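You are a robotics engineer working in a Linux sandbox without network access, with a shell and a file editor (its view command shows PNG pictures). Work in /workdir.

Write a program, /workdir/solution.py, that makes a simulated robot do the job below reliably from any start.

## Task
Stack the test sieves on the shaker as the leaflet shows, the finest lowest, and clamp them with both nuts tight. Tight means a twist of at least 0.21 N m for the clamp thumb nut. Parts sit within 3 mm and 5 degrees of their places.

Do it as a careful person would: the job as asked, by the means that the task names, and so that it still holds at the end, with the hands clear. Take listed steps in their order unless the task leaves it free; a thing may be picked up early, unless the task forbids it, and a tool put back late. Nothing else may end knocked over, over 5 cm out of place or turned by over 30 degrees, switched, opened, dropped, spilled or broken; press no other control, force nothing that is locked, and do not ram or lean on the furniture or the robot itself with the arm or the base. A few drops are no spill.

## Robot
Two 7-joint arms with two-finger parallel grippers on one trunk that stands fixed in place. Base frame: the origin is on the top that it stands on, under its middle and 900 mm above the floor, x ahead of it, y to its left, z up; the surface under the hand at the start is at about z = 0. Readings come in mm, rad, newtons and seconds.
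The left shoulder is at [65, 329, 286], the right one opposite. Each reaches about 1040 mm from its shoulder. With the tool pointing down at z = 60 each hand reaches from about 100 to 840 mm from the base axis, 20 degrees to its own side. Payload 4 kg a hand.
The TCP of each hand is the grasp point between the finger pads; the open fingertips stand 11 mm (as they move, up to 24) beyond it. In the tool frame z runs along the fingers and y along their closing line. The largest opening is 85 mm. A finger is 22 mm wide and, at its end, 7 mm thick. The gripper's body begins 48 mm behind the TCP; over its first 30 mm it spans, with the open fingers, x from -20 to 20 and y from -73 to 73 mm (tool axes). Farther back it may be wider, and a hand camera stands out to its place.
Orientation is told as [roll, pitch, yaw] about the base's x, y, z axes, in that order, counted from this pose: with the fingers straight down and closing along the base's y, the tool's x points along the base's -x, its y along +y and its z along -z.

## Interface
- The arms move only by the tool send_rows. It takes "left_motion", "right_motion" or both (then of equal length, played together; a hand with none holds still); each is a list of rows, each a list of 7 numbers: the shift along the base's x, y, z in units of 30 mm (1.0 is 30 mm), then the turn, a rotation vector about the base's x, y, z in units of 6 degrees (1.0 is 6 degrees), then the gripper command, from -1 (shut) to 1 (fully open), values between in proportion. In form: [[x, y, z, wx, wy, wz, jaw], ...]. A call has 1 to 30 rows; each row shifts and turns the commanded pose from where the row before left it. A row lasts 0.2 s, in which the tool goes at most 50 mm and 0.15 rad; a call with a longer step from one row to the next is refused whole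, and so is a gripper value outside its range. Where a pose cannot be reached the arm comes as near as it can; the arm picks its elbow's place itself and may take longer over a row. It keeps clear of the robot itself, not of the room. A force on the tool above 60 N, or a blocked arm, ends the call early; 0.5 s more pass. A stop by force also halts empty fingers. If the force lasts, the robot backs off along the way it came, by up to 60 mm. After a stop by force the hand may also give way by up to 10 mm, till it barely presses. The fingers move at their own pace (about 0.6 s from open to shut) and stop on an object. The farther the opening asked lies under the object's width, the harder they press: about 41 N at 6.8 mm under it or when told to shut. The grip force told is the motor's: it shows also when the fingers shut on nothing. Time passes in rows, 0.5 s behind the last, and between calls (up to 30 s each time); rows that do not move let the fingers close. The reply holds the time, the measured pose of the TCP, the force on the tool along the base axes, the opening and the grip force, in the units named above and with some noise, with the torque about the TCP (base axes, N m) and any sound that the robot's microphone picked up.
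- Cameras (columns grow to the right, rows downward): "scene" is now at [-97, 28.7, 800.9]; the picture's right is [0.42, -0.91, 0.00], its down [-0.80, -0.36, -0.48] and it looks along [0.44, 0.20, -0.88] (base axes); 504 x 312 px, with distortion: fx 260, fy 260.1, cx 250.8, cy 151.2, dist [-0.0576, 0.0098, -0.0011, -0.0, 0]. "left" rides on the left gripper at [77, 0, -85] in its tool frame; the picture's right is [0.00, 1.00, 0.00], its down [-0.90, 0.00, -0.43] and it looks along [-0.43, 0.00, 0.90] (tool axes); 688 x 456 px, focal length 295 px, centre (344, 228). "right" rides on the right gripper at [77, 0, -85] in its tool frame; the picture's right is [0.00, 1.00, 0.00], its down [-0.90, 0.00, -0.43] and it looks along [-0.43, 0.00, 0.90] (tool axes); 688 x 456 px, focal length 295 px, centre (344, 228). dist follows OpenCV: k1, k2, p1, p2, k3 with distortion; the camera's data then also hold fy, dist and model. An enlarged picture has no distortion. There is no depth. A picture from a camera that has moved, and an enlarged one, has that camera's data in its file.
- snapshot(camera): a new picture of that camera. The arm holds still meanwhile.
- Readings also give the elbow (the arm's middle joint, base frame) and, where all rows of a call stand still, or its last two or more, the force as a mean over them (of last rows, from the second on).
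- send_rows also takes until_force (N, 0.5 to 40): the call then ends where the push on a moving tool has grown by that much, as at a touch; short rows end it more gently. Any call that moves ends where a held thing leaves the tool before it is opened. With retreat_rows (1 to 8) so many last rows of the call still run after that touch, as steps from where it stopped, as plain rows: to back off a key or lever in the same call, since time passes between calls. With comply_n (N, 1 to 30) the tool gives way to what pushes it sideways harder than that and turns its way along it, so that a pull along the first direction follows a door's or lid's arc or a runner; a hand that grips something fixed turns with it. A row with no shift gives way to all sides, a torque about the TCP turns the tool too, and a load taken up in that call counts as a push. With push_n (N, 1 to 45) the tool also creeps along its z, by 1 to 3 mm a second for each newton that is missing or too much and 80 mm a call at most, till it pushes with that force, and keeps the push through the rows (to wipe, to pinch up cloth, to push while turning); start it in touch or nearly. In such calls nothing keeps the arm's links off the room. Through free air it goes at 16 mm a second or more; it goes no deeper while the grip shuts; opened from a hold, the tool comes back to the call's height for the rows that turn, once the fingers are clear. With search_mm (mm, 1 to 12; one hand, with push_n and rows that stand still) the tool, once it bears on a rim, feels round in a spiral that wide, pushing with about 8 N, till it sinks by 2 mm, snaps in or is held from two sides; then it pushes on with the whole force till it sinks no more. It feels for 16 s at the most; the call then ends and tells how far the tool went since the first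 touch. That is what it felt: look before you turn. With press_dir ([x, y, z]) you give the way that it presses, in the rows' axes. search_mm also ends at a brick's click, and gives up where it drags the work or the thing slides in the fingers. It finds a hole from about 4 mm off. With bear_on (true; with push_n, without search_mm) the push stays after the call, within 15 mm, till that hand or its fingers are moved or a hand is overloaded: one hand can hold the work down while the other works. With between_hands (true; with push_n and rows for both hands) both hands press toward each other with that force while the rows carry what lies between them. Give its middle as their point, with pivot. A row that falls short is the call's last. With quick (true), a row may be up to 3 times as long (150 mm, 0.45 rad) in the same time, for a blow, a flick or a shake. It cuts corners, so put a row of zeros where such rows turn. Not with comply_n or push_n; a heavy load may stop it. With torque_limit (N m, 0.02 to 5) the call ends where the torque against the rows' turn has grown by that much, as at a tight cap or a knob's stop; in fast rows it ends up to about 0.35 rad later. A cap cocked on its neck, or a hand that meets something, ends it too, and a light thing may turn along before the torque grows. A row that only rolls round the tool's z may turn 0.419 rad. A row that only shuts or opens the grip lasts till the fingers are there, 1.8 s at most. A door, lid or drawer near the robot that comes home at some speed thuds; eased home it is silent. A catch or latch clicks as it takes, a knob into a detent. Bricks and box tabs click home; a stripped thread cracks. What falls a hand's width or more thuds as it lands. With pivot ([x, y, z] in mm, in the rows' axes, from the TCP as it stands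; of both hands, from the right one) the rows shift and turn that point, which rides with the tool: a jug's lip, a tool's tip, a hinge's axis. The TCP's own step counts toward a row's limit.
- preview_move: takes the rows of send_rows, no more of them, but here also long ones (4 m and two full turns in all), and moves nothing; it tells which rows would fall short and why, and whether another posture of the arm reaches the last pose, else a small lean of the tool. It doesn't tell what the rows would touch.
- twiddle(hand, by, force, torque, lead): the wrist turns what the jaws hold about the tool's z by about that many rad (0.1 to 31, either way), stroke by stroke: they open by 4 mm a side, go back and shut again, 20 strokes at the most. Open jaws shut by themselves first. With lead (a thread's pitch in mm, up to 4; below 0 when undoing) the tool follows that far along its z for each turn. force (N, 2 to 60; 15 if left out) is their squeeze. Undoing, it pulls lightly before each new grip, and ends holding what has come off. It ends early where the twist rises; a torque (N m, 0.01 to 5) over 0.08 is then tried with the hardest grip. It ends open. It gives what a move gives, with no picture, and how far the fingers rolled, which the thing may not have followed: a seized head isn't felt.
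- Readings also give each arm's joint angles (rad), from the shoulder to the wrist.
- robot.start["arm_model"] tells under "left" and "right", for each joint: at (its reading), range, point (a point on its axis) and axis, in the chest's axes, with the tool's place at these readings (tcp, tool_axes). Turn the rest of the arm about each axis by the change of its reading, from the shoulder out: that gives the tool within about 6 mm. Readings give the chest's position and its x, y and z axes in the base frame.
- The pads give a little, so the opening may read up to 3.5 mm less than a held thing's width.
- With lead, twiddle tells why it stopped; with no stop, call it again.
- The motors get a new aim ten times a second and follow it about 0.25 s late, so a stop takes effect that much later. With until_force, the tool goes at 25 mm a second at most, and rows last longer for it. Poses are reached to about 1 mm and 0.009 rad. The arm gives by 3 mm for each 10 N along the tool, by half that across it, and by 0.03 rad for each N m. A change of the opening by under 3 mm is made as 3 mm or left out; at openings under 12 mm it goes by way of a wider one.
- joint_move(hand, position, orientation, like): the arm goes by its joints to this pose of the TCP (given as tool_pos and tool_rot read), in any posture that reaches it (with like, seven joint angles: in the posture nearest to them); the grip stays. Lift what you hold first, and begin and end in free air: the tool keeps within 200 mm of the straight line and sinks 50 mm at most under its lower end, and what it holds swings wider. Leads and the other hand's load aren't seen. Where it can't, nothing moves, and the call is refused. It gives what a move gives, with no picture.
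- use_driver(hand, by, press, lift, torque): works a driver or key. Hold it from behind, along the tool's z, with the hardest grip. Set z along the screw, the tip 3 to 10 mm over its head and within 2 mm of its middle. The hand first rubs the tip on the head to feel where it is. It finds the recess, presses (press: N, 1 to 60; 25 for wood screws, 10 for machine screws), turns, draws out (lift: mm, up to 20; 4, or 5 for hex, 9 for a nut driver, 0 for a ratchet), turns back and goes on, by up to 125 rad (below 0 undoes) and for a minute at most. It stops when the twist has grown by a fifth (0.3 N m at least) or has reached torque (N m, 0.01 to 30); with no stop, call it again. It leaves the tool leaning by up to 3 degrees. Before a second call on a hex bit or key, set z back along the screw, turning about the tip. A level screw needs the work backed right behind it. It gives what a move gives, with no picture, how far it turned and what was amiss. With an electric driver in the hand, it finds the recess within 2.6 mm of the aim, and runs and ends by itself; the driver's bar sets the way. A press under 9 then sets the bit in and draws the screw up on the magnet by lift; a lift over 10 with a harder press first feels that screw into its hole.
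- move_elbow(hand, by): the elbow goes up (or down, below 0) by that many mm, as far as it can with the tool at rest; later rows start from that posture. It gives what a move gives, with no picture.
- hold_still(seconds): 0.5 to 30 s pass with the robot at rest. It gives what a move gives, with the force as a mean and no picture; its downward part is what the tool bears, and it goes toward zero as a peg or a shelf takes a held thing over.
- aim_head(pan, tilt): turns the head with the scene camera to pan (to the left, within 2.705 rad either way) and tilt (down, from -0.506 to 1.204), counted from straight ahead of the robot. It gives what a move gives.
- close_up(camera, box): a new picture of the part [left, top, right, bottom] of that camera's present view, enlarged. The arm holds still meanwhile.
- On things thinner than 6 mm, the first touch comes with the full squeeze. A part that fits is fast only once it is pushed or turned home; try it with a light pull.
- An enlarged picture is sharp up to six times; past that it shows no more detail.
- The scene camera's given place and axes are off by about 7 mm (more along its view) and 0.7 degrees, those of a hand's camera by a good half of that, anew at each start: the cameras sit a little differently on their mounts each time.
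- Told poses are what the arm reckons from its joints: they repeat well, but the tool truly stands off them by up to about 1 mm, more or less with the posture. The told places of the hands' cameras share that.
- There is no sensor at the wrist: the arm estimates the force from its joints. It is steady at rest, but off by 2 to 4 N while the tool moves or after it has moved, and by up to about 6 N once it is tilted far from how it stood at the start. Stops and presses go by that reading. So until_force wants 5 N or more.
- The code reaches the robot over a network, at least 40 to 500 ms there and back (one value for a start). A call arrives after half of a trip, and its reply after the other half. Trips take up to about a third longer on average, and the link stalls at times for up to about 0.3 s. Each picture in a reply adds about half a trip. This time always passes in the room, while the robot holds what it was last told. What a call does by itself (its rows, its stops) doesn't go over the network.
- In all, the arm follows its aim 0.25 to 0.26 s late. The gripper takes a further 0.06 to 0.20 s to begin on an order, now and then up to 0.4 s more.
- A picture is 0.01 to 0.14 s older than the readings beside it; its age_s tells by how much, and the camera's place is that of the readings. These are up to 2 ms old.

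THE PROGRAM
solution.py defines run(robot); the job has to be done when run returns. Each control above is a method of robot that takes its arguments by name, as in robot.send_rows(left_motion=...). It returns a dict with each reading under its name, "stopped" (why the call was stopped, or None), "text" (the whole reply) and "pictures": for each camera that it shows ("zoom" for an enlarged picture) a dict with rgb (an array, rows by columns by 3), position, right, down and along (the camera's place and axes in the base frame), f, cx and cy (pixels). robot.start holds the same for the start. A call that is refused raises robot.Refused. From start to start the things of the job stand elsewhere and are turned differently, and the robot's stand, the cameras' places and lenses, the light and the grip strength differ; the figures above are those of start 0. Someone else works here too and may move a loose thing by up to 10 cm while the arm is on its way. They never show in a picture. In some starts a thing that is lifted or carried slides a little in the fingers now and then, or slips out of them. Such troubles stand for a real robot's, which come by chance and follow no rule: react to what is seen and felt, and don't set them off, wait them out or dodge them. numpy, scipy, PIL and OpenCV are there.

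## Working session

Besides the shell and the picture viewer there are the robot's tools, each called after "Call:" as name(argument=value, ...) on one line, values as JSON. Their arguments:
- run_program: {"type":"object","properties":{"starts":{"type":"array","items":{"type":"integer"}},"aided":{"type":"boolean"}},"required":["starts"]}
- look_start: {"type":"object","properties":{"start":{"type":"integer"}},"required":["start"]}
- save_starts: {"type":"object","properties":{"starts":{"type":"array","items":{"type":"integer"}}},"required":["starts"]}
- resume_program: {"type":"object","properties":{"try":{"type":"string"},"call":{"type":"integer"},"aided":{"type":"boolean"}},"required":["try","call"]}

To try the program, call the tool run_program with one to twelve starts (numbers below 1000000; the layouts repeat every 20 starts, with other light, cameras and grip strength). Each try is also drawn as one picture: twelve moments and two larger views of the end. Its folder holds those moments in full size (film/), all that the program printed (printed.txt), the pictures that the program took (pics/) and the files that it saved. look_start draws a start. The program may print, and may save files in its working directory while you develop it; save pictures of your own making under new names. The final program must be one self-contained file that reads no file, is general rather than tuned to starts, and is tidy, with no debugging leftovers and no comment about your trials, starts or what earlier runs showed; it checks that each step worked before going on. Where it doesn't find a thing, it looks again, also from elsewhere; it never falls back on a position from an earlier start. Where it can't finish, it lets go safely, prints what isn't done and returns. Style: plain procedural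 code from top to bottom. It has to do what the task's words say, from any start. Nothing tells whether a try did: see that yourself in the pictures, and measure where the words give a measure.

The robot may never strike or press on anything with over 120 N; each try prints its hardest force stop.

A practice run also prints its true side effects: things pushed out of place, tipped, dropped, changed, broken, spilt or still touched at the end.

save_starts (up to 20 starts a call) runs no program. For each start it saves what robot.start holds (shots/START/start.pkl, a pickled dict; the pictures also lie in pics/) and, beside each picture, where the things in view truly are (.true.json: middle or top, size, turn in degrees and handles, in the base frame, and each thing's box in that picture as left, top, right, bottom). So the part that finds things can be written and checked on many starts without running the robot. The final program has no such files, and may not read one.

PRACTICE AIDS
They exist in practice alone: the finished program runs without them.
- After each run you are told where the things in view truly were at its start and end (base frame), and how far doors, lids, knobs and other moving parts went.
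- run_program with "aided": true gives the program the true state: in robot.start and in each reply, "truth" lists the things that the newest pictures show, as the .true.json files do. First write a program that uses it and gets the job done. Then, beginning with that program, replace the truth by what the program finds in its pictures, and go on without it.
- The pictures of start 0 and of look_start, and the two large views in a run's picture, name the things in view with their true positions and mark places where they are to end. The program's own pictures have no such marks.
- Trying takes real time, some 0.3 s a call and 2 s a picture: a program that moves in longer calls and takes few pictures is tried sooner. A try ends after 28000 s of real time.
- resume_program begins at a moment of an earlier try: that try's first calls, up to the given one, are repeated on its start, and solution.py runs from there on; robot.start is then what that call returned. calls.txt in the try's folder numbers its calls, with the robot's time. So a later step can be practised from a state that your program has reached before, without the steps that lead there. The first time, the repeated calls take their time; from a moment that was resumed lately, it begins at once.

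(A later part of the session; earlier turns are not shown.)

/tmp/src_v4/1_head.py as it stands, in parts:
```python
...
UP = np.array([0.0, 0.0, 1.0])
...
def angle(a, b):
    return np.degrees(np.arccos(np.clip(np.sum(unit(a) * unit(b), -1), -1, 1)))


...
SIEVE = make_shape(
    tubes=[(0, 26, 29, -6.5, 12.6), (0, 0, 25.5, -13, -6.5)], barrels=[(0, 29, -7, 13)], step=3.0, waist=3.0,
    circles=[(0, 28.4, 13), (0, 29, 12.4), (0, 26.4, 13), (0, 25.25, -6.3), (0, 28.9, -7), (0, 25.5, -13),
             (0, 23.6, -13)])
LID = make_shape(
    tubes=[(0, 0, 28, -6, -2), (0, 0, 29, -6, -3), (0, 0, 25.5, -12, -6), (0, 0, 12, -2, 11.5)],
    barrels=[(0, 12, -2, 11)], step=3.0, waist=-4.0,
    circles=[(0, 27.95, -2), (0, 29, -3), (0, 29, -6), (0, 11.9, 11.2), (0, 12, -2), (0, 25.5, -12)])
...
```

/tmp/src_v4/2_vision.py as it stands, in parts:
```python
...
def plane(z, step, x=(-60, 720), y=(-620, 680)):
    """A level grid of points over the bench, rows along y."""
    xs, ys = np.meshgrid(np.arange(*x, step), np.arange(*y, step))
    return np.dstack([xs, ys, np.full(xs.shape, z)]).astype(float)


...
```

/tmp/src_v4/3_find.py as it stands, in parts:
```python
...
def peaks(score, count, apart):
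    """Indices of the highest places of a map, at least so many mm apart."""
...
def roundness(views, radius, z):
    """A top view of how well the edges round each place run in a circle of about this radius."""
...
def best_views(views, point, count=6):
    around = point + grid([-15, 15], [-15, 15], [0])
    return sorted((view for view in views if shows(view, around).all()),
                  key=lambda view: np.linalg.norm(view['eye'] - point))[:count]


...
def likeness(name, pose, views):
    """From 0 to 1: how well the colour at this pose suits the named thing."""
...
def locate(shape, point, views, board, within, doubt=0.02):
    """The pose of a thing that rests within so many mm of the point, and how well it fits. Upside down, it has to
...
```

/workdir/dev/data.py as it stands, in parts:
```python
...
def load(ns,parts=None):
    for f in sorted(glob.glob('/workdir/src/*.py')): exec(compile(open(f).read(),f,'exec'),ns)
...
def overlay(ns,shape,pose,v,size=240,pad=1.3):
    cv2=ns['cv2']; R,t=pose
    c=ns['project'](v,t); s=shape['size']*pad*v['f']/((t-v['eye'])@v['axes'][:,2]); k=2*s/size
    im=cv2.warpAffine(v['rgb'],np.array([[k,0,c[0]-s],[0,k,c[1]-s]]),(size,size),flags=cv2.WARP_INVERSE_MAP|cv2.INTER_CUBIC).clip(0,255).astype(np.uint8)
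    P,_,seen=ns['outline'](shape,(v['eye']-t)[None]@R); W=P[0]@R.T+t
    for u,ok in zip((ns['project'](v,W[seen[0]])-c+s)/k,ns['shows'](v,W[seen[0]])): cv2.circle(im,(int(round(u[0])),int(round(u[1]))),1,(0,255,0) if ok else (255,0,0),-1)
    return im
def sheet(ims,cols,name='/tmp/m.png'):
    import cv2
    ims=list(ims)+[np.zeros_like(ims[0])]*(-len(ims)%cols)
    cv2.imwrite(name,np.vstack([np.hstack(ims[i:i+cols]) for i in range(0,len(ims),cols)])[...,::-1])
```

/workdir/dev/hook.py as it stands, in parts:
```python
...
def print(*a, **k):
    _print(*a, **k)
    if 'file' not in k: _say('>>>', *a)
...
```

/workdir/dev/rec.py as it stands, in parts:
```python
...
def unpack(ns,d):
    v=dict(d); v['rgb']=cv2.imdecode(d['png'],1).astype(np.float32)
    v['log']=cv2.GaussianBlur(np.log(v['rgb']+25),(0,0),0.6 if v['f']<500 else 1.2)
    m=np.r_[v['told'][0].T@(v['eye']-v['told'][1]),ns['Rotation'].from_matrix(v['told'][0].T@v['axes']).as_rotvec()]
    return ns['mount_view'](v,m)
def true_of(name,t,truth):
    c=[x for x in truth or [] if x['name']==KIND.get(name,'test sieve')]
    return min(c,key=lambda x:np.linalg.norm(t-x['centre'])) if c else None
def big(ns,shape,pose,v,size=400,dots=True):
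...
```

View /tmp/m.png

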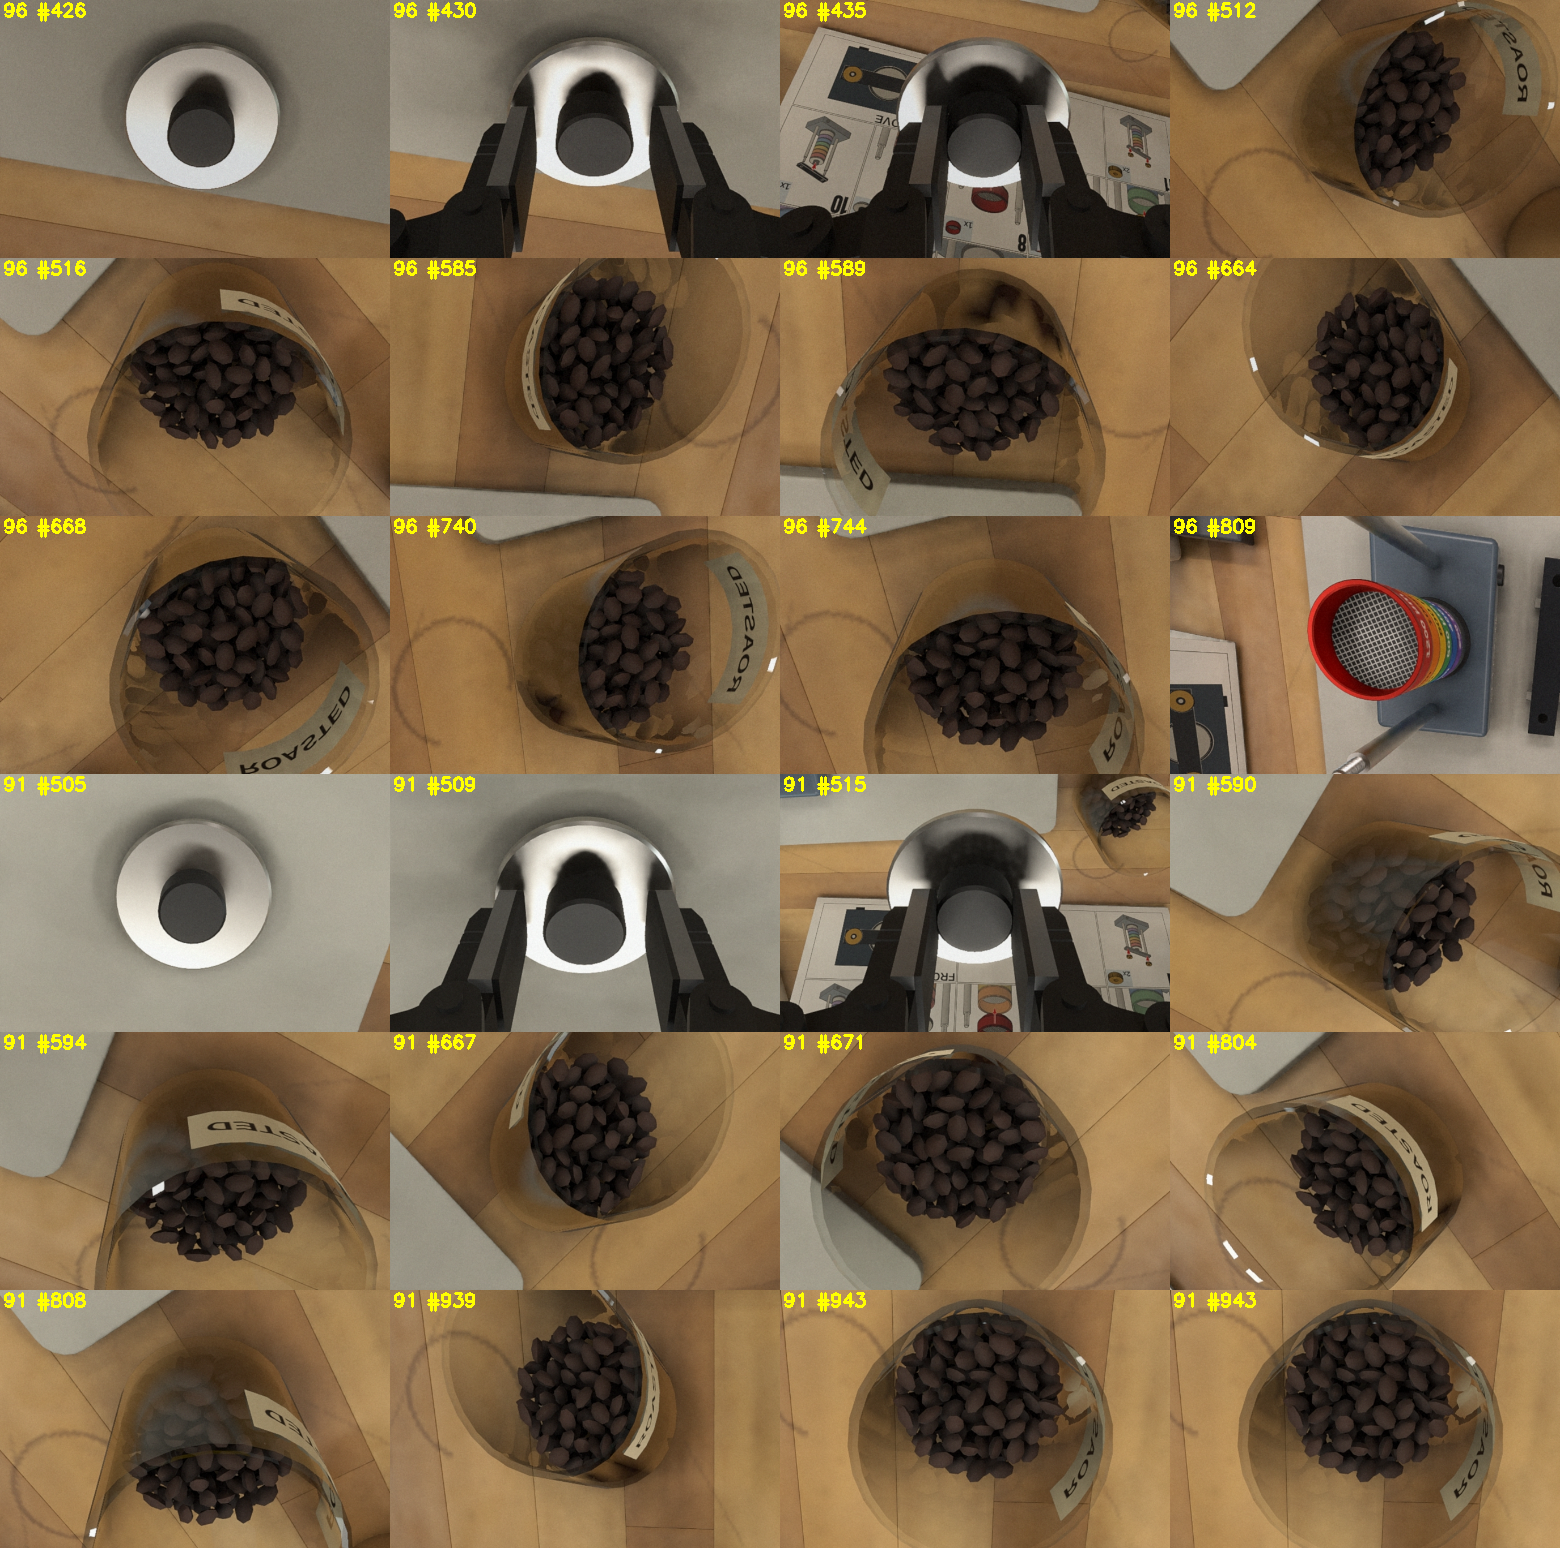

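```bash
cd /workdir; cat runs/029_start96/pics/4[5-6]*_*.json | head -3; echo; python3 - <<'P'
import cv2,numpy as np,glob,json,os
def m(d,p,lo):
    out=[]
    for f in sorted(glob.glob(d+'/pics/*_left.json')+glob.glob(d+'/pics/*_right.json'),key=lambda f:int(os.path.basename(f).split('_')[0])):
        n=int(os.path.basename(f).split('_')[0])
        if n<lo: continue
        j=json.load(open(f)); A=np.array([j['right'],j['down'],j['along']]); l=A@(np.array(p)-j['position'])
        if l[2]<10: continue
        u=np.array([j.get('cx',344),j.get('cy',228)])+j.get('f',295)*l[:2]/l[2]
        if not(30<u[0]<658 and 30<u[1]<426): continue
        im=cv2.imread(f[:-4]+'png'); s=55*295/l[2]; k=2*s/190
        t=cv2.warpAffine(im,np.array([[k,0,u[0]-s],[0,k,u[1]-s]]),(190,190),flags=cv2.WARP_INVERSE_MAP|cv2.INTER_CUBIC); cv2.putText(t,f'{d[-2:]} #{n}',(3,16),0,0.5,(0,255,255),2); out.append(t)
    return out[:16]
t=m('runs/029_start96',[276,218,28],440)+m('runs/029_start91',[315,91,24],520)
cv2.imwrite('/tmp/m.png',np.vstack([np.hstack(t[i:i+8]) for i in range(0,32,8)]))
P
```

```text
{"position": [254.3, 196.5, 445.4], "right": [-0.0003, -1.0, 0.0007], "down": [-0.9953, 0.0003, 0.0962], "along": [-0.0962, -0.0006, -0.9954], "f": 294.9, "cx": 344.0, "cy": 228.0, "age_s": 0.052}{"position": [322.7, 70.3, 429.2], "right": [0.0738, -0.9049, -0.419], "down": [-0.958, -0.1811, 0.2224], "along": [-0.2771, 0.385, -0.8803], "f": 294.9, "cx": 344.0, "cy": 228.0, "age_s": 0.05}{"position": [311.2, 259.8, 445.2], "right": [1.0, 0.0006, -0.0036], "down": [0.0009, -0.9955, 0.0947], "along": [-0.0035, -0.0948, -0.9955], "f": 294.9, "cx": 344.0, "cy": 228.0, "age_s": 0.049}{"position": [310.1, 276.9, 410.1], "right": [1.0, 0.0021, 0.0021], "down": [0.0004, -0.815, 0.5795], "along": [0.003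, -0.5795, -0.815], "f": 294.9, "cx": 344.0, "cy": 228.0, "age_s": 0.041}
```

View /tmp/m.png

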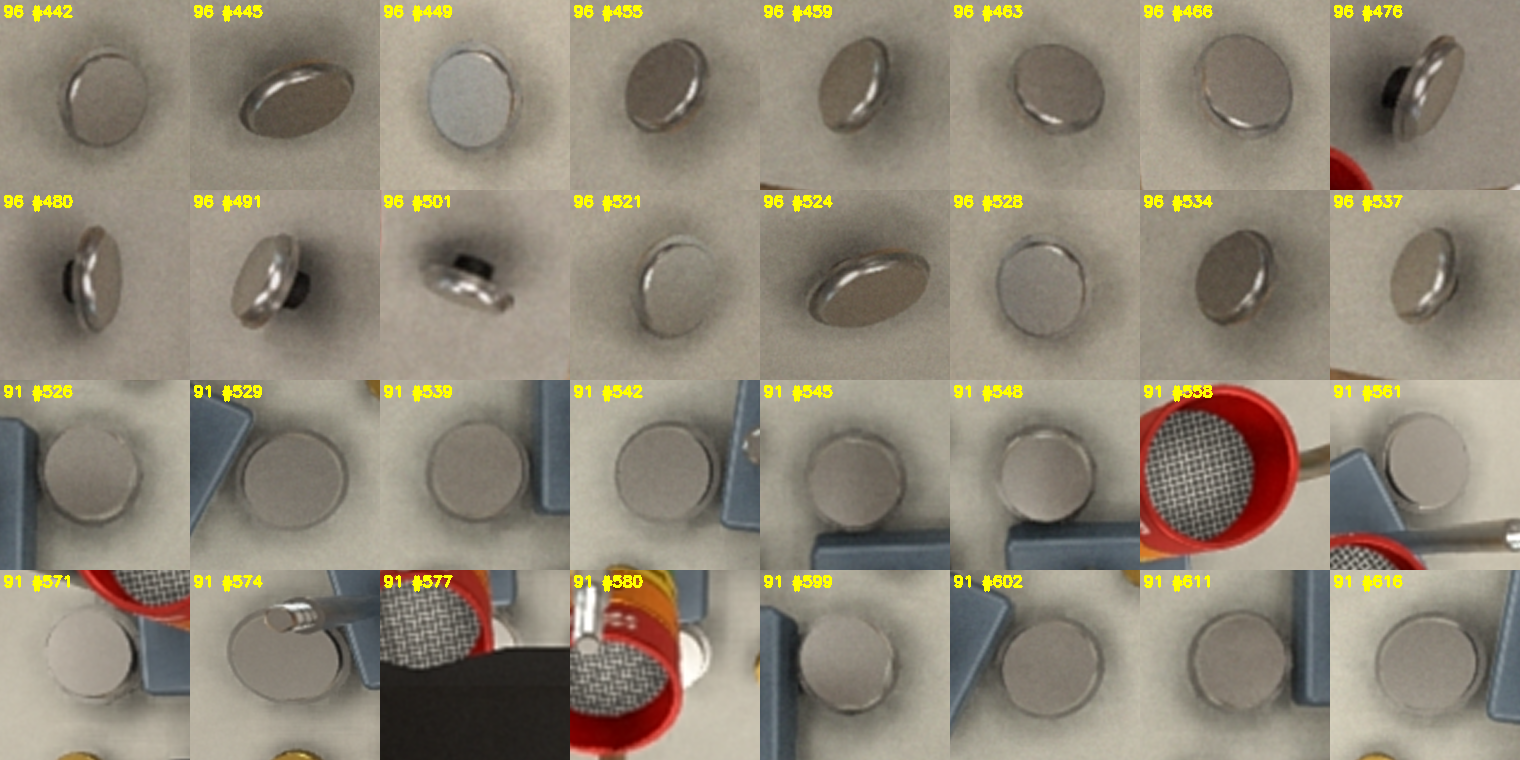

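```bash
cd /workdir
grep -h -E "slipped" runs/0{16,18,23,24,25,26}*/log.txt runs/02[789]*/printed.txt | sed 's/.*Trouble: //' | sort | uniq -c
echo; for d in runs/0{16,18,23,24}*; do python3 - $d <<'P'
import sys,re
try: L=open(sys.argv[1]+'/log.txt').read().split('\n')
except: sys.exit()
cur={};out=[]
for l in L:
    m=re.search(r'(pick|measure_held) (.*?) #\d+ .* held \[\s*(\S+)\s+(\S+)\s+(\S+)\s*\] lean (\S+)',l)
    if m:
        z=float(m[5]); n=m[2]
        if m[1]=='pick': cur[n]=z
        elif abs(z-cur.get(n,z))>2: out.append('%s %+.1f'%(n[:5],z-cur[n])); cur[n]=z
    m=re.search(r'the (.*) slipped',l)
    if m: out.append(m[1][:5]+' OUT')
print(sys.argv[1][-11:],out)
P
done; sed -n 408,420p runs/029_start96/calls.txt; grep -n -B3 -A3 '^4[5-9][0-9] ' runs/029_start91/calls.txt | sed -n 1,50p | tr '\n' ';'; ls shots | tr '\n' ' '
```

```text
      1 the 1000 um sieve slipped out of the fingers
      3 the 200 um sieve slipped out of the fingers
      4 the first nut slipped out of the fingers
      6 the lid slipped out of the fingers
      3 the pan slipped out of the fingers
      2 the second nut slipped out of the fingers

016_start60 ['secon +2.2']
016_start61 ['bar +2.1', 'first +2.1']
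016_start63 ['600 u +13.2']
016_start66 ['200 u OUT', '200 u +6.9', '600 u +5.2', '600 u +5.9', 'secon +4.5']
018_start62 ['600 u +7.3', '1200  +2.5', 'bar +2.3']
018_start64 ['200 u +5.8', '200 u +5.4', '400 u +13.3', 'first +2.1']
018_start65 ['800 u +5.0', 'bar +2.1']
018_start67 ['1000  +7.0', 'bar +5.7', 'bar -5.2']
018_start68 ['pan +2.1', 'pan -2.2']
018_start69 ['600 u +3.3']
018_start70 []
018_start71 []
018_start72 []
018_start73 ['200 u +6.6', '200 u OUT', '200 u +3.4', '800 u +3.3', '1000  +22.0', 'lid -2.7', 'secon OUT']
023_start68 ['secon +2.6']
023_start69 []
023_start72 ['400 u +5.7', 'lid OUT', 'bar +2.8', 'secon +2.2']
023_start73 ['200 u OUT', '1000  +4.5', '1200  +3.2']
024_start74 ['800 u +7.8', 'secon +2.1']
024_start75 ['200 u +2.4', 'bar +2.6', 'first +2.1']
024_start76 []
024_start77 []
024_start78 ['800 u +6.6', '800 u +5.6', 'bar +2.5', 'first OUT', 'first OUT', 'first +5.2']
024_start79 ['pan OUT', '1000  OUT', '1000  +4.3', 'secon OUT', 'secon +2.9']
408 679.7 s joint_move
409 680.8 s hold_still
410 680.9 s snapshot
411 682.6 s joint_move
412 684.2 s joint_move
413 685.3 s hold_still
414 685.4 s snapshot
415 689.4 s joint_move
416 690.5 s hold_still
417 690.6 s snapshot
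418 692.8 s joint_move
419 694.0 s hold_still
420 694.1 s snapshot
447-447 825.2 s send_rows;448-448 826.3 s send_rows;449-449 827.2 s send_rows;450:450 831.8 s joint_move;451:451 835.2 s joint_move;452:452 836.4 s hold_still;453:453 836.6 s close_up;454:454 838.7 s joint_move;455:455 839.9 s hold_still;456:456 841.8 s send_rows;457:457 842.0 s close_up;458:458 844.8 s send_rows;459:459 846.0 s send_rows;460:460 848.7 s send_rows;461:461 849.0 s close_up;462:462 850.4 s send_rows;463:463 851.7 s send_rows;464:464 853.1 s send_rows;465:465 854.8 s send_rows;466:466 855.0 s close_up;467:467 859.6 s joint_move;468:468 863.4 s joint_move;469:469 864.6 s hold_still;470:470 865.6 s send_rows;471:471 866.1 s send_rows;472:472 867.0 s send_rows;473:473 868.5 s send_rows;474:474 872.5 s joint_move;475:475 876.4 s joint_move;476:476 877.6 s hold_still;477:477 877.8 s snapshot;478:478 880.4 s joint_move;479:479 881.6 s hold_still;480:480 881.9 s snapshot;481:481 884.0 s joint_move;482:482 886.5 s joint_move;483:483 887.7 s hold_still;484:484 887.9 s snapshot;485:485 892.2 s joint_move;486:486 896.4 s joint_move;487:487 900.6 s joint_move;488:488 901.8 s hold_still;489:489 902.0 s snapshot;490:490 904.6 s joint_move;491:491 905.8 s hold_still;492:492 906.0 s snapshot;493:493 910.3 s joint_move;494:494 911.5 s hold_still;495:495 911.8 s snapshot;496:496 914.0 s joint_move;0 1 10 11 12 13 14 15 16 17 18 19 2 3 4 5 6 65 66 68 69 7 72 73 8 9 
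```

```bash
cd /workdir; nproc; free -g | head -2; cat > dev/frompics.py <<'P'
# surveys rebuilt from a try's pics folder
import sys; sys.path.insert(0,'/workdir/dev')
from data import *
import cv2
def surveys(ns,d):
    fs=sorted(glob.glob(d+'/pics/*_left.json')+glob.glob(d+'/pics/*_right.json'),key=lambda f:int(os.path.basename(f).split('_')[0]))
    fs=[f for f in fs if not os.path.basename(f).startswith('000')]
    return [fs[i:i+14] for i in range(0,len(fs),14)]
def views_of(ns,fs,mount=None):
    V=[]
    for f in fs:
        j=json.load(open(f)); j['rgb']=cv2.imread(f[:-4]+'png')[...,::-1]; hand=f.split('_')[-1][:-5]
        A=np.transpose([j['right'],j['down'],j['along']]); R=A@ns['CAMERA_AXES'].T
        v=ns['make_view'](j,hand,(R,np.array(j['position'])-R@ns['CAMERA_PLACE']),85.)
        V.append(ns['mount_view'](v,mount[hand]) if mount else v)
    return V
def setup(ns,d):
    f=d+'/setup.pkl'
    if not os.path.exists(f):
        V=views_of(ns,surveys(ns,d)[0]); m=ns['calibrate'](V); V=[ns['mount_view'](v,m[v['hand']]) for v in V]
        b=ns['find_board'](V); wh={h:ns['board_white']([v for v in V if v['hand']==h],b) for h in m}
        pickle.dump({'mount':m,'board':b,'white':wh},open(f,'wb'))
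    return pickle.load(open(f,'rb'))
def survey_views_of(ns,d,k):
    s=setup(ns,d); V=views_of(ns,surveys(ns,d)[k],s['mount'])
    for v in V: v['white']=s['white'][v['hand']]
    return V,s
P
cat > /tmp/a.py <<'P'
import sys; sys.path.insert(0,'/workdir/dev')
from frompics import *
ns={}; load(ns); globals().update(ns)
ims=[]
for d,p,ks in (('runs/029_start96',[276,218,28],(1,2,3)),('runs/029_start91',[315,91,24],(2,3,4))):
    print(d,[len(s) for s in surveys(ns,d)])
    for k in ks:
        V,s=survey_views_of(ns,d,k); p=np.array(p,float)
        r=roundness(V,29,28); P=plane(28,2.)
        print(k,'round',[(P[i][:2].astype(int).tolist(),round(float(r[i]),2)) for i in peaks(r,8,29)])
        near=best_views(V,p); t0=time.time()
        pose,q=locate(LID,p+[3,-3,0],near,s['board'],12,0.0)
        print('   ',pose[1]-p,'tilt %.0f q %.2f'%(angle(pose[0][:,2],UP),q),'like',likeness('lid',pose,near),time.time()-t0)
        ims+=[overlay(ns,LID,pose,v,200) for v in near]
sheet(ims,6)
P
python3 /tmp/a.py
```

```text
2
               total        used        free      shared  buff/cache   available
Mem:               3           0           3           0           0           3
runs/029_start96 [14, 14, 14, 14, 14, 14, 14, 14, 14, 14, 14, 14]
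1 round [([278, 218], 0.31), ([378, 558], 0.28), ([626, -106], 0.27), ([418, 406], 0.24), ([368, -536], 0.24), ([680, -100], 0.24), ([696, 432], 0.23), ([686, 334], 0.23)]
    [ 2.3   1.04 -1.74] tilt 135 q 0.25 like 0.0 1.3201279640197754
2 round [([376, 582], 0.32), ([2, 2], 0.3), ([280, 218], 0.28), ([624, -98], 0.23), ([418, 404], 0.23), ([-34, 2], 0.22), ([534, -46], 0.22), ([368, -540], 0.22)]
    [6.29 7.81 2.21] tilt 46 q 0.21 like 0.0 1.3389761447906494
3 round [([280, 220], 0.31), ([376, 558], 0.27), ([624, -106], 0.27), ([368, -536], 0.25), ([418, 406], 0.24), ([378, 586], 0.23), ([500, 548], 0.23), ([534, -44], 0.22)]
    [6.31 8.38 4.89] tilt 47 q 0.24 like 0.0 1.3146767616271973
runs/029_start91 [14, 14, 14, 14, 14, 14, 14, 14, 14, 14, 14, 14, 14]
2 round [([316, 94], 0.31), ([160, 626], 0.31), ([374, 528], 0.29), ([0, 2], 0.28), ([370, -588], 0.26), ([410, 672], 0.25), ([416, 356], 0.25), ([372, 500], 0.22)]
    [ 1.12  0.56 -0.02] tilt 175 q 0.43 like 0.0 1.2921700477600098
3 round [([372, 502], 0.32), ([154, 634], 0.31), ([316, 94], 0.3), ([0, -2], 0.27), ([370, -584], 0.27), ([416, 678], 0.25), ([418, 354], 0.24), ([622, -120], 0.22)]
    [ 0.26  1.03 -0.94] tilt 175 q 0.41 like 0.0 1.2999815940856934
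4 round [([376, 506], 0.31), ([316, 94], 0.31), ([158, 628], 0.28), ([2, -2], 0.27), ([416, 354], 0.27), ([368, -586], 0.25), ([626, -158], 0.25), ([408, 674], 0.23)]
    [1.05 0.34 0.52] tilt 175 q 0.41 like 0.0 1.3262946605682373
```

View /tmp/m.png

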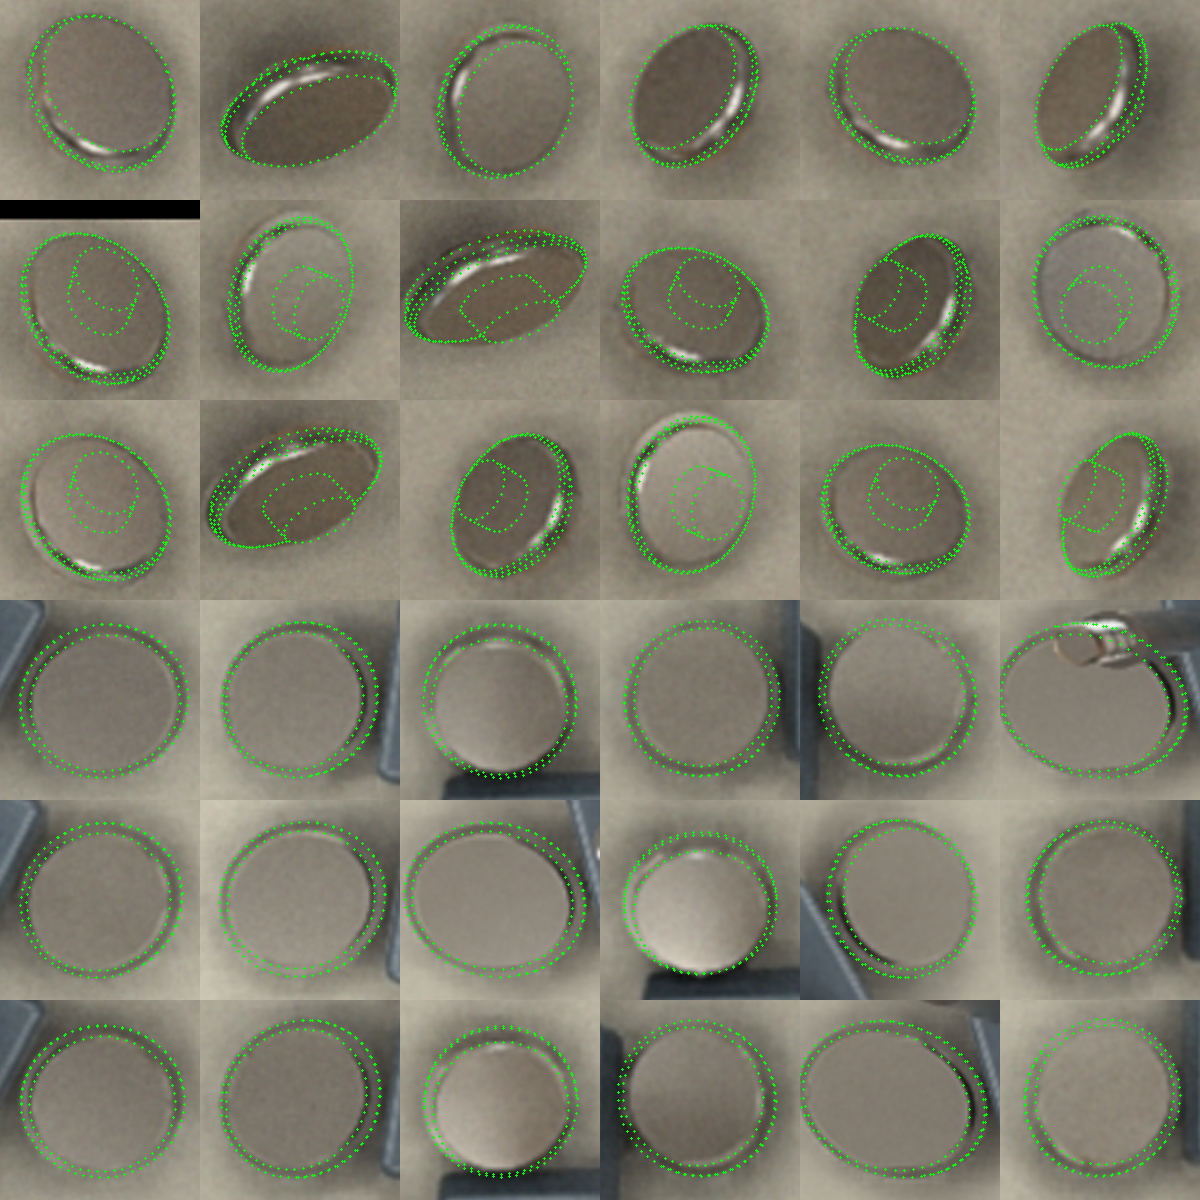

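```bash
cd /workdir; cat > /tmp/b.py <<'P'
import sys; sys.path.insert(0,'/workdir/dev')
from rec import *
ns={}; load(ns); globals().update(ns)
ims=[]
for d in ('runs/026_start503','runs/026_start510'):
    D=pickle.load(open(d+'/rec.pkl','rb'))
    for i,r in enumerate(D['rec']):
        if r['fn']=='inspect' and r['name']=='pan' and len(r['views'])==2:
            V=[unpack(ns,v) for v in r['views']]; p=r['w']['things']['pan'][1]; T=true_of('pan',p,r['views'][1]['truth'])
            if not T or T.get('tilt',0)<100 or np.linalg.norm(p-T['centre'])>25: continue
            pose,q=locate(SIEVE,p,V,r['w']['board'],22)
            print(d[-3:],i,'true tilt',T.get('tilt'),'err',pose[1]-T['centre'],'tilt %.0f q %.2f like %.2f'%(angle(pose[0][:,2],UP),q,likeness('pan',pose,V)))
            ims+=[big(ns,SIEVE,pose,v,260) for v in V]
sheet(ims[:30],6)
P
python3 /tmp/b.py
```

```text
503 23 true tilt 180 err [-2.2   3.5   3.78] tilt 173 q 0.19 like 1.00
503 24 true tilt 180 err [ 0.28  0.63 -0.42] tilt 178 q 0.35 like 1.00
503 26 true tilt 180 err [ 0.24 -0.23  0.18] tilt 179 q 0.35 like 1.00
503 28 true tilt 180 err [-1.    2.91  2.71] tilt 177 q 0.26 like 1.00
503 30 true tilt 180 err [-0.06  1.16 -2.73] tilt 175 q 0.32 like 1.00
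510 16 true tilt 180 err [ 1.41 -0.22  0.93] tilt 176 q 0.26 like 1.00
510 17 true tilt 180 err [ -1.13   2.34 -10.13] tilt 179 q 0.08 like 1.00
510 18 true tilt 180 err [-3.08  2.56 -0.15] tilt 173 q 0.16 like 1.00
```

View /tmp/m.png

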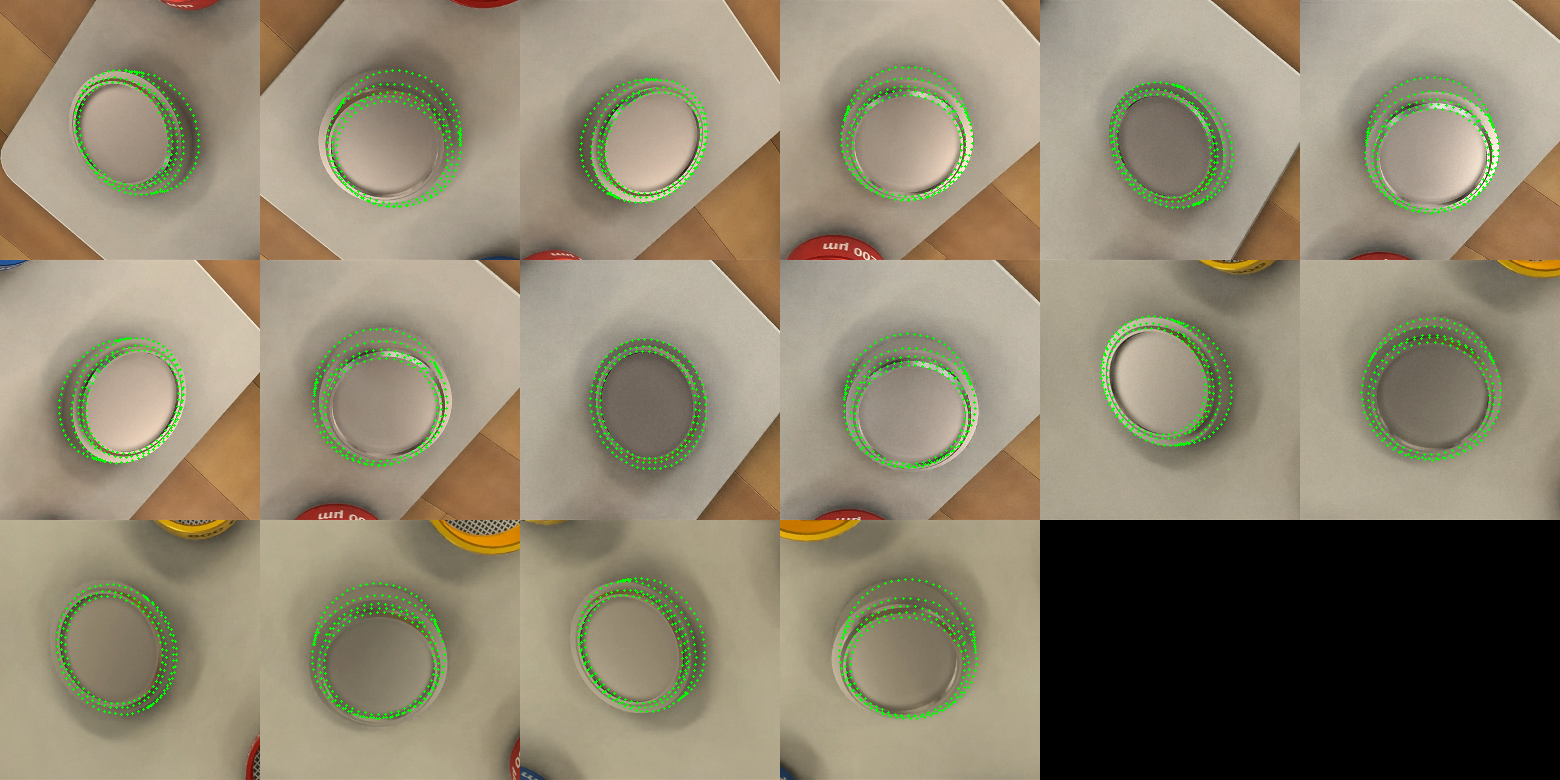

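```bash
cd /workdir; cat /tmp/sub.py; cp -r src /tmp/src_v1final; sed -n 383,402p runs/029_start96/calls.txt | tr '\n' ';'; echo; python3 - <<'P'
import pickle
D=pickle.load(open('runs/026_start510/rec.pkl','rb'))
r=D['rec'][16]
print([x for x in r['views'][1]['truth'] if x['name']=='catch pan'])
s=pickle.load(open('shots/16/start.pkl','rb')); print(s.keys()); print(s['arm_model']['left']['point'][0], s['chest position'])
P
grep -n "" runs/026_start510/log.txt | sed -n 1,70p | cut -c1-190
```

```text
def sub(f,a,b):
    f='/workdir/src/'+f; s=open(f).read(); assert s.count(a)==1,(f,a,s.count(a)); open(f,'w').write(s.replace(a,b))
383 633.0 s send_rows;384 634.2 s send_rows;385 636.8 s send_rows;386 636.9 s close_up;387 638.2 s send_rows;388 639.4 s send_rows;389 640.6 s send_rows;390 642.4 s send_rows;391 642.5 s close_up;392 647.9 s joint_move;393 649.3 s send_rows;394 652.3 s joint_move;395 655.4 s joint_move;396 656.5 s hold_still;397 656.6 s snapshot;398 658.9 s joint_move;399 660.0 s hold_still;400 660.1 s snapshot;401 662.2 s joint_move;402 664.6 s joint_move;
[{'name': 'catch pan', 'centre': [339.0, -139.0, 25.0], 'size': [58.0, 58.0, 26.0], 'yaw': 7.0, 'tilt': 180, 'foot_top_z': [12.0, 38.0]}]
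dict_keys(['stopped', 'text', 'time', 'left_tool_pos', 'left_tool_rot', 'left_contact_force', 'left_torque', 'left_opening', 'left_gripper_force', 'left_joint angles', 'left_elbow', 'right_tool_pos', 'right_tool_rot', 'right_contact_force', 'right_torque', 'right_opening', 'right_gripper_force', 'right_joint angles', 'right_elbow', 'chest position', 'chest axes', 'head pan, tilt', 'pictures', 'arm_model'])
[60.0, 330.0, -128.3] [-0.2, 0.1, 285.9]
1:   116 bias {'right': array([-0. ,  0.1, -0.7]), 'left': array([ 0. ,  0.7, -0.4])} mount [array([-0.7,  1. ,  2.2]), array([ 4. , -2.4,  2.6])]
2:   116 c64 survey  200  [451. 241.  26.] 1 | 400  [451. -97.  24.] 5 | 600  [209. 358.  24.] 6 | 800  [ 336. -225.   26.] 2 | 1000 [322. 231.  27.] 1 | 1200 [ 230. -127.   24.] 5 | bar [24
3:   116 c64 plan_grasp pan right slant 40 lean 140
4:   175 c78 inspect pan #0 q 0.51 at [ 420.4 -191.    25. ] tilt 0.0 err [0.4 0.  0. ] true tilt 0
5:   175 c78 plan_grasp pan right slant 40 lean 140
6:   188 c86 pick pan #1 q 0.44 at [ 420.2 -191.4   24.2] tilt 3.4 err [  -3.8  -71.4 -292.8] true tilt 0 held [-2.8  0.  16.5] lean 36.5 open 57.7
7:   188 c87 measure_held pan #2 q 0.47 at [ 423.9 -120.7  316.7] tilt 4.0 err [-0.1 -0.7 -0.3] true tilt 0 held [-2.6  0.3 16.3] lean 36.2 open 57.7
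8:   213 c98 set_down pan 
9:   213 DEV tilt now 0.0
10:   213 c99 plan_grasp pan right slant 29 lean 60
11:   228 c108 inspect pan #3 q 0.15 at [ 377.8 -159.4   19.4] tilt 45.0 err [-5.2 13.6 -5.6] true tilt 0
12:   228 c108 pick pan 
13:   228 >>> Trouble: the pan is not where it was seen
14:   336 bias {'right': array([-0. ,  0.1, -0.7]), 'left': array([ 0. ,  0.7, -0.4])} mount [array([-0.7,  1. ,  2.2]), array([ 4. , -2.4,  2.6])]
15:   336 c171 survey  200  [451. 241.  25.] 1 | 400  [451. -98.  25.] 1 | 600  [207. 361.  14.] 24 | 800  [ 335. -226.   26.] 3 | 1000 [322. 231.  27.] 0 | 1200 [ 229. -127.   23.] 5 | bar 
16:   336 c171 plan_grasp pan right slant 38 lean 140
17:   391 c185 inspect pan #4 q 0.44 at [ 383.4 -170.    25. ] tilt 0.0 err [0.4 3.  0. ] true tilt 0
18:   391 c185 plan_grasp pan right slant 40 lean 140
19:   404 c193 pick pan #5 q 0.43 at [ 383.6 -171.3   24.5] tilt 1.6 err [  49.6  -20.3 -292.5] true tilt 1 held [ 1.3  0.  17.1] lean 40.6 open 57.7
20:   404 c194 measure_held pan #6 q 0.49 at [ 333.3 -153.   314.9] tilt 0.4 err [ 0.3 -2.  -2.1] true tilt 1 held [-0.9 -0.2 21.5] lean 40.5 open 57.7
21:   424 c204 set_down pan 
22:   424 DEV tilt now 0.0
23:   424 c205 plan_grasp pan right slant 36 lean 50
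24:   446 c215 inspect pan #7 q 0.13 at [274.5 -39.5  19.8] tilt 138.9 err [11.5 -3.5 -5.2] true tilt 0
25:   446 c215 pick pan 
26:   446 >>> Trouble: the pan is not where it was seen
27:   562 bias {'right': array([-0. ,  0.1, -0.7]), 'left': array([ 0. ,  0.7, -0.4])} mount [array([-0.7,  1. ,  2.2]), array([ 4. , -2.4,  2.6])]
28:   562 c275 survey  200  [451. 241.  25.] 2 | 400  [451. -97.  23.] 3 | 600  [209. 357.  25.] 6 | 800  [ 334. -226.   27.] 2 | 1000 [322. 231.  27.] 2 | 1200 [ 230. -127.   25.] 5 | bar [
29:   562 c275 plan_grasp pan left slant 39 lean 140
30:   606 c283 inspect pan #8 q 0.41 at [263. -35.  25.] tilt 0.0 err [0. 1. 0.] true tilt 0
31:   606 c283 plan_grasp pan left slant 40 lean 140
32:   619 c291 pick pan #9 q 0.46 at [263.1 -35.1  25.1] tilt 1.5 err [  77.1  -99.1 -290.9] true tilt 0 held [ 3.3  0.  15.3] lean 40.7 open 57.2
33:   619 c292 measure_held pan #10 q 0.52 at [185.3  67.4 316.1] tilt 0.9 err [-0.7  3.4  0.1] true tilt 0 held [ 2.2  0.1 17. ] lean 40.1 open 57.2
34:   639 c302 set_down pan 
35:   639 DEV tilt now 90.0
36:   639 c303 plan_grasp pan left slant 30 lean 60
37:   651 c312 inspect pan #11 q 0.36 at [ 356.6 -138.1   41. ] tilt 88.7 err [0.6 1.9 0. ] true tilt 90
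38:   651 c312 plan_grasp pan left slant 31 lean 60
39:   656 c316 pick pan #12 q 0.34 at [ 355.8 -138.7   40.9] tilt 90.7 err [-0.2  1.3 -0.1] true tilt 90
40:   656 >>> Trouble: the pan has been moved
41:   765 bias {'right': array([-0. ,  0.1, -0.7]), 'left': array([ 0. ,  0.7, -0.4])} mount [array([-0.7,  1. ,  2.2]), array([ 4. , -2.4,  2.6])]
42:   765 c378 survey  200  [451. 241.  25.] 2 | 400  [451. -98.  24.] 4 | 600  [209. 357.  24.] 6 | 800  [ 335. -227.   26.] 2 | 1000 [322. 231.  27.] 1 | 1200 [ 229. -128.   22.] 7 | bar [
43:   765 c378 plan_grasp pan right slant 49 lean 130
44:   812 c387 inspect pan #13 q 0.36 at [ 353.7 -136.9   41.1] tilt 90.7 err [-2.3  3.1  0.1] true tilt 90
45:   812 c387 plan_grasp pan left slant 29 lean 60
46:   854 c409 pick pan #14 q 0.43 at [ 355.4 -139.6   40.5] tilt 91.2 err [  67.4  -25.6 -277.5] true tilt 90 held [-5.   0.  11.8] lean 120.7 open 57.7
47:   854 c410 measure_held pan #15 q 0.47 at [ 287.  -114.1  314.4] tilt 90.4 err [-1.  -0.1 -3.6] true tilt 89 held [-7.4 -0.3 14.1] lean 119.5 open 57.7
48:   873 c421 set_down pan 
49:   873 DEV tilt now 180.0
50:   873 DEV overturned pan
51:   987 bias {'right': array([-0. ,  0.1, -0.7]), 'left': array([ 0. ,  0.7, -0.4])} mount [array([-0.7,  1. ,  2.2]), array([ 4. , -2.4,  2.6])]
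52:   987 c483 survey  200  [451. 241.  25.] 1 | 400  [451. -98.  25.] 1 | 600  [209. 358.  23.] 6 | 800  [ 335. -226.   27.] 2 | 1000 [322. 231.  27.] 1 | 1200 [ 229. -127.   23.] 6 | bar [
53:   987 c483 plan_grasp pan right slant 1 lean 0
54:  1025 c490 inspect pan #16 q 0.26 at [ 342.8 -137.8   13.8] tilt 2.6 err [  3.8   1.2 -11.2] true tilt 180
55:  1025 c490 pick pan 
56:  1025 >>> Trouble: the pan is not where it was seen
57:  1141 bias {'right': array([-0. ,  0.1, -0.7]), 'left': array([ 0. ,  0.7, -0.4])} mount [array([-0.7,  1. ,  2.2]), array([ 4. , -2.4,  2.6])]
58:  1141 c552 survey  200  [451. 241.  25.] 2 | 400  [451. -98.  23.] 3 | 600  [209. 358.  24.] 6 | 800  [ 335. -227.   26.] 2 | 1000 [322. 231.  27.] 2 | 1200 [ 229. -128.   22.] 7 | bar [
59:  1141 c552 plan_grasp pan left slant 3 lean 0
60:  1184 c560 inspect pan #17 q 0.22 at [ 335.  -133.3   16.1] tilt 21.1 err [-4.   5.7 -8.9] true tilt 180
61:  1184 c560 pick pan 
62:  1184 >>> Trouble: the pan is not where it was seen
63:  1297 bias {'right': array([-0. ,  0.1, -0.7]), 'left': array([ 0. ,  0.7, -0.4])} mount [array([-0.7,  1. ,  2.2]), array([ 4. , -2.4,  2.6])]
64:  1297 c622 survey  200  [451. 241.  25.] 1 | 400  [452. -98.  25.] 1 | 600  [209. 358.  24.] 6 | 800  [ 335. -227.   26.] 3 | 1000 [322. 231.  27.] 0 | 1200 [ 229. -128.   23.] 6 | bar [
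65:  1297 c622 plan_grasp pan left slant 6 lean 0
66:  1356 c637 inspect pan #18 q 0.20 at [ 336.4 -137.2   21.1] tilt 17.8 err [-2.6  1.8 -3.9] true tilt 180
67:  1356 c637 pick pan 
68:  1356 >>> Trouble: the pan is not where it was seen
69:  1463 bias {'right': array([-0. ,  0.1, -0.7]), 'left': array([ 0. ,  0.7, -0.4])} mount [array([-0.7,  1. ,  2.2]), array([ 4. , -2.4,  2.6])]
70:  1463 c697 survey  200  [451. 241.  25.] 1 | 400  [451. -98.  25.] 3 | 600  [209. 358.  24.] 6 | 800  [ 334. -226.   27.] 2 | 1000 [322. 231.  26.] 1 | 1200 [ 229. -127.   22.] 6 | bar [
```

```bash
cd /workdir; cat > /tmp/b.py <<'P'
import sys; sys.path.insert(0,'/workdir/dev')
from rec import *
ns={}; load(ns); globals().update(ns)
ims=[]
for d,I in (('runs/026_start503',(23,28)),('runs/026_start510',(17,))):
    D=pickle.load(open(d+'/rec.pkl','rb'))
    for i in I:
        r=D['rec'][i]; V=[unpack(ns,v) for v in r['views']]; T=true_of('pan',r['pose'][1],r['views'][1]['truth'])
        pose=(np.diag([1.,-1,-1]),np.array(T['centre']))
        for v in V:
            im=overlay(ns,SIEVE,pose,{**v,'rgb':(v['rgb']-np.median(v['rgb'],(0,1)))*2.5+140},390,1.2); ims.append(im)
            sh=dict(SIEVE); sh['points']=SIEVE['points'][:1]; sh['tangents']=SIEVE['tangents'][:1]; sh['sides']=SIEVE['sides'][:1]
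            ims.append(overlay(ns,sh,pose,{**v,'rgb':(v['rgb']-np.median(v['rgb'],(0,1)))*2.5+140},390,1.2))
sheet(ims,4)
P
python3 /tmp/b.py
```

```text
(no output)
```

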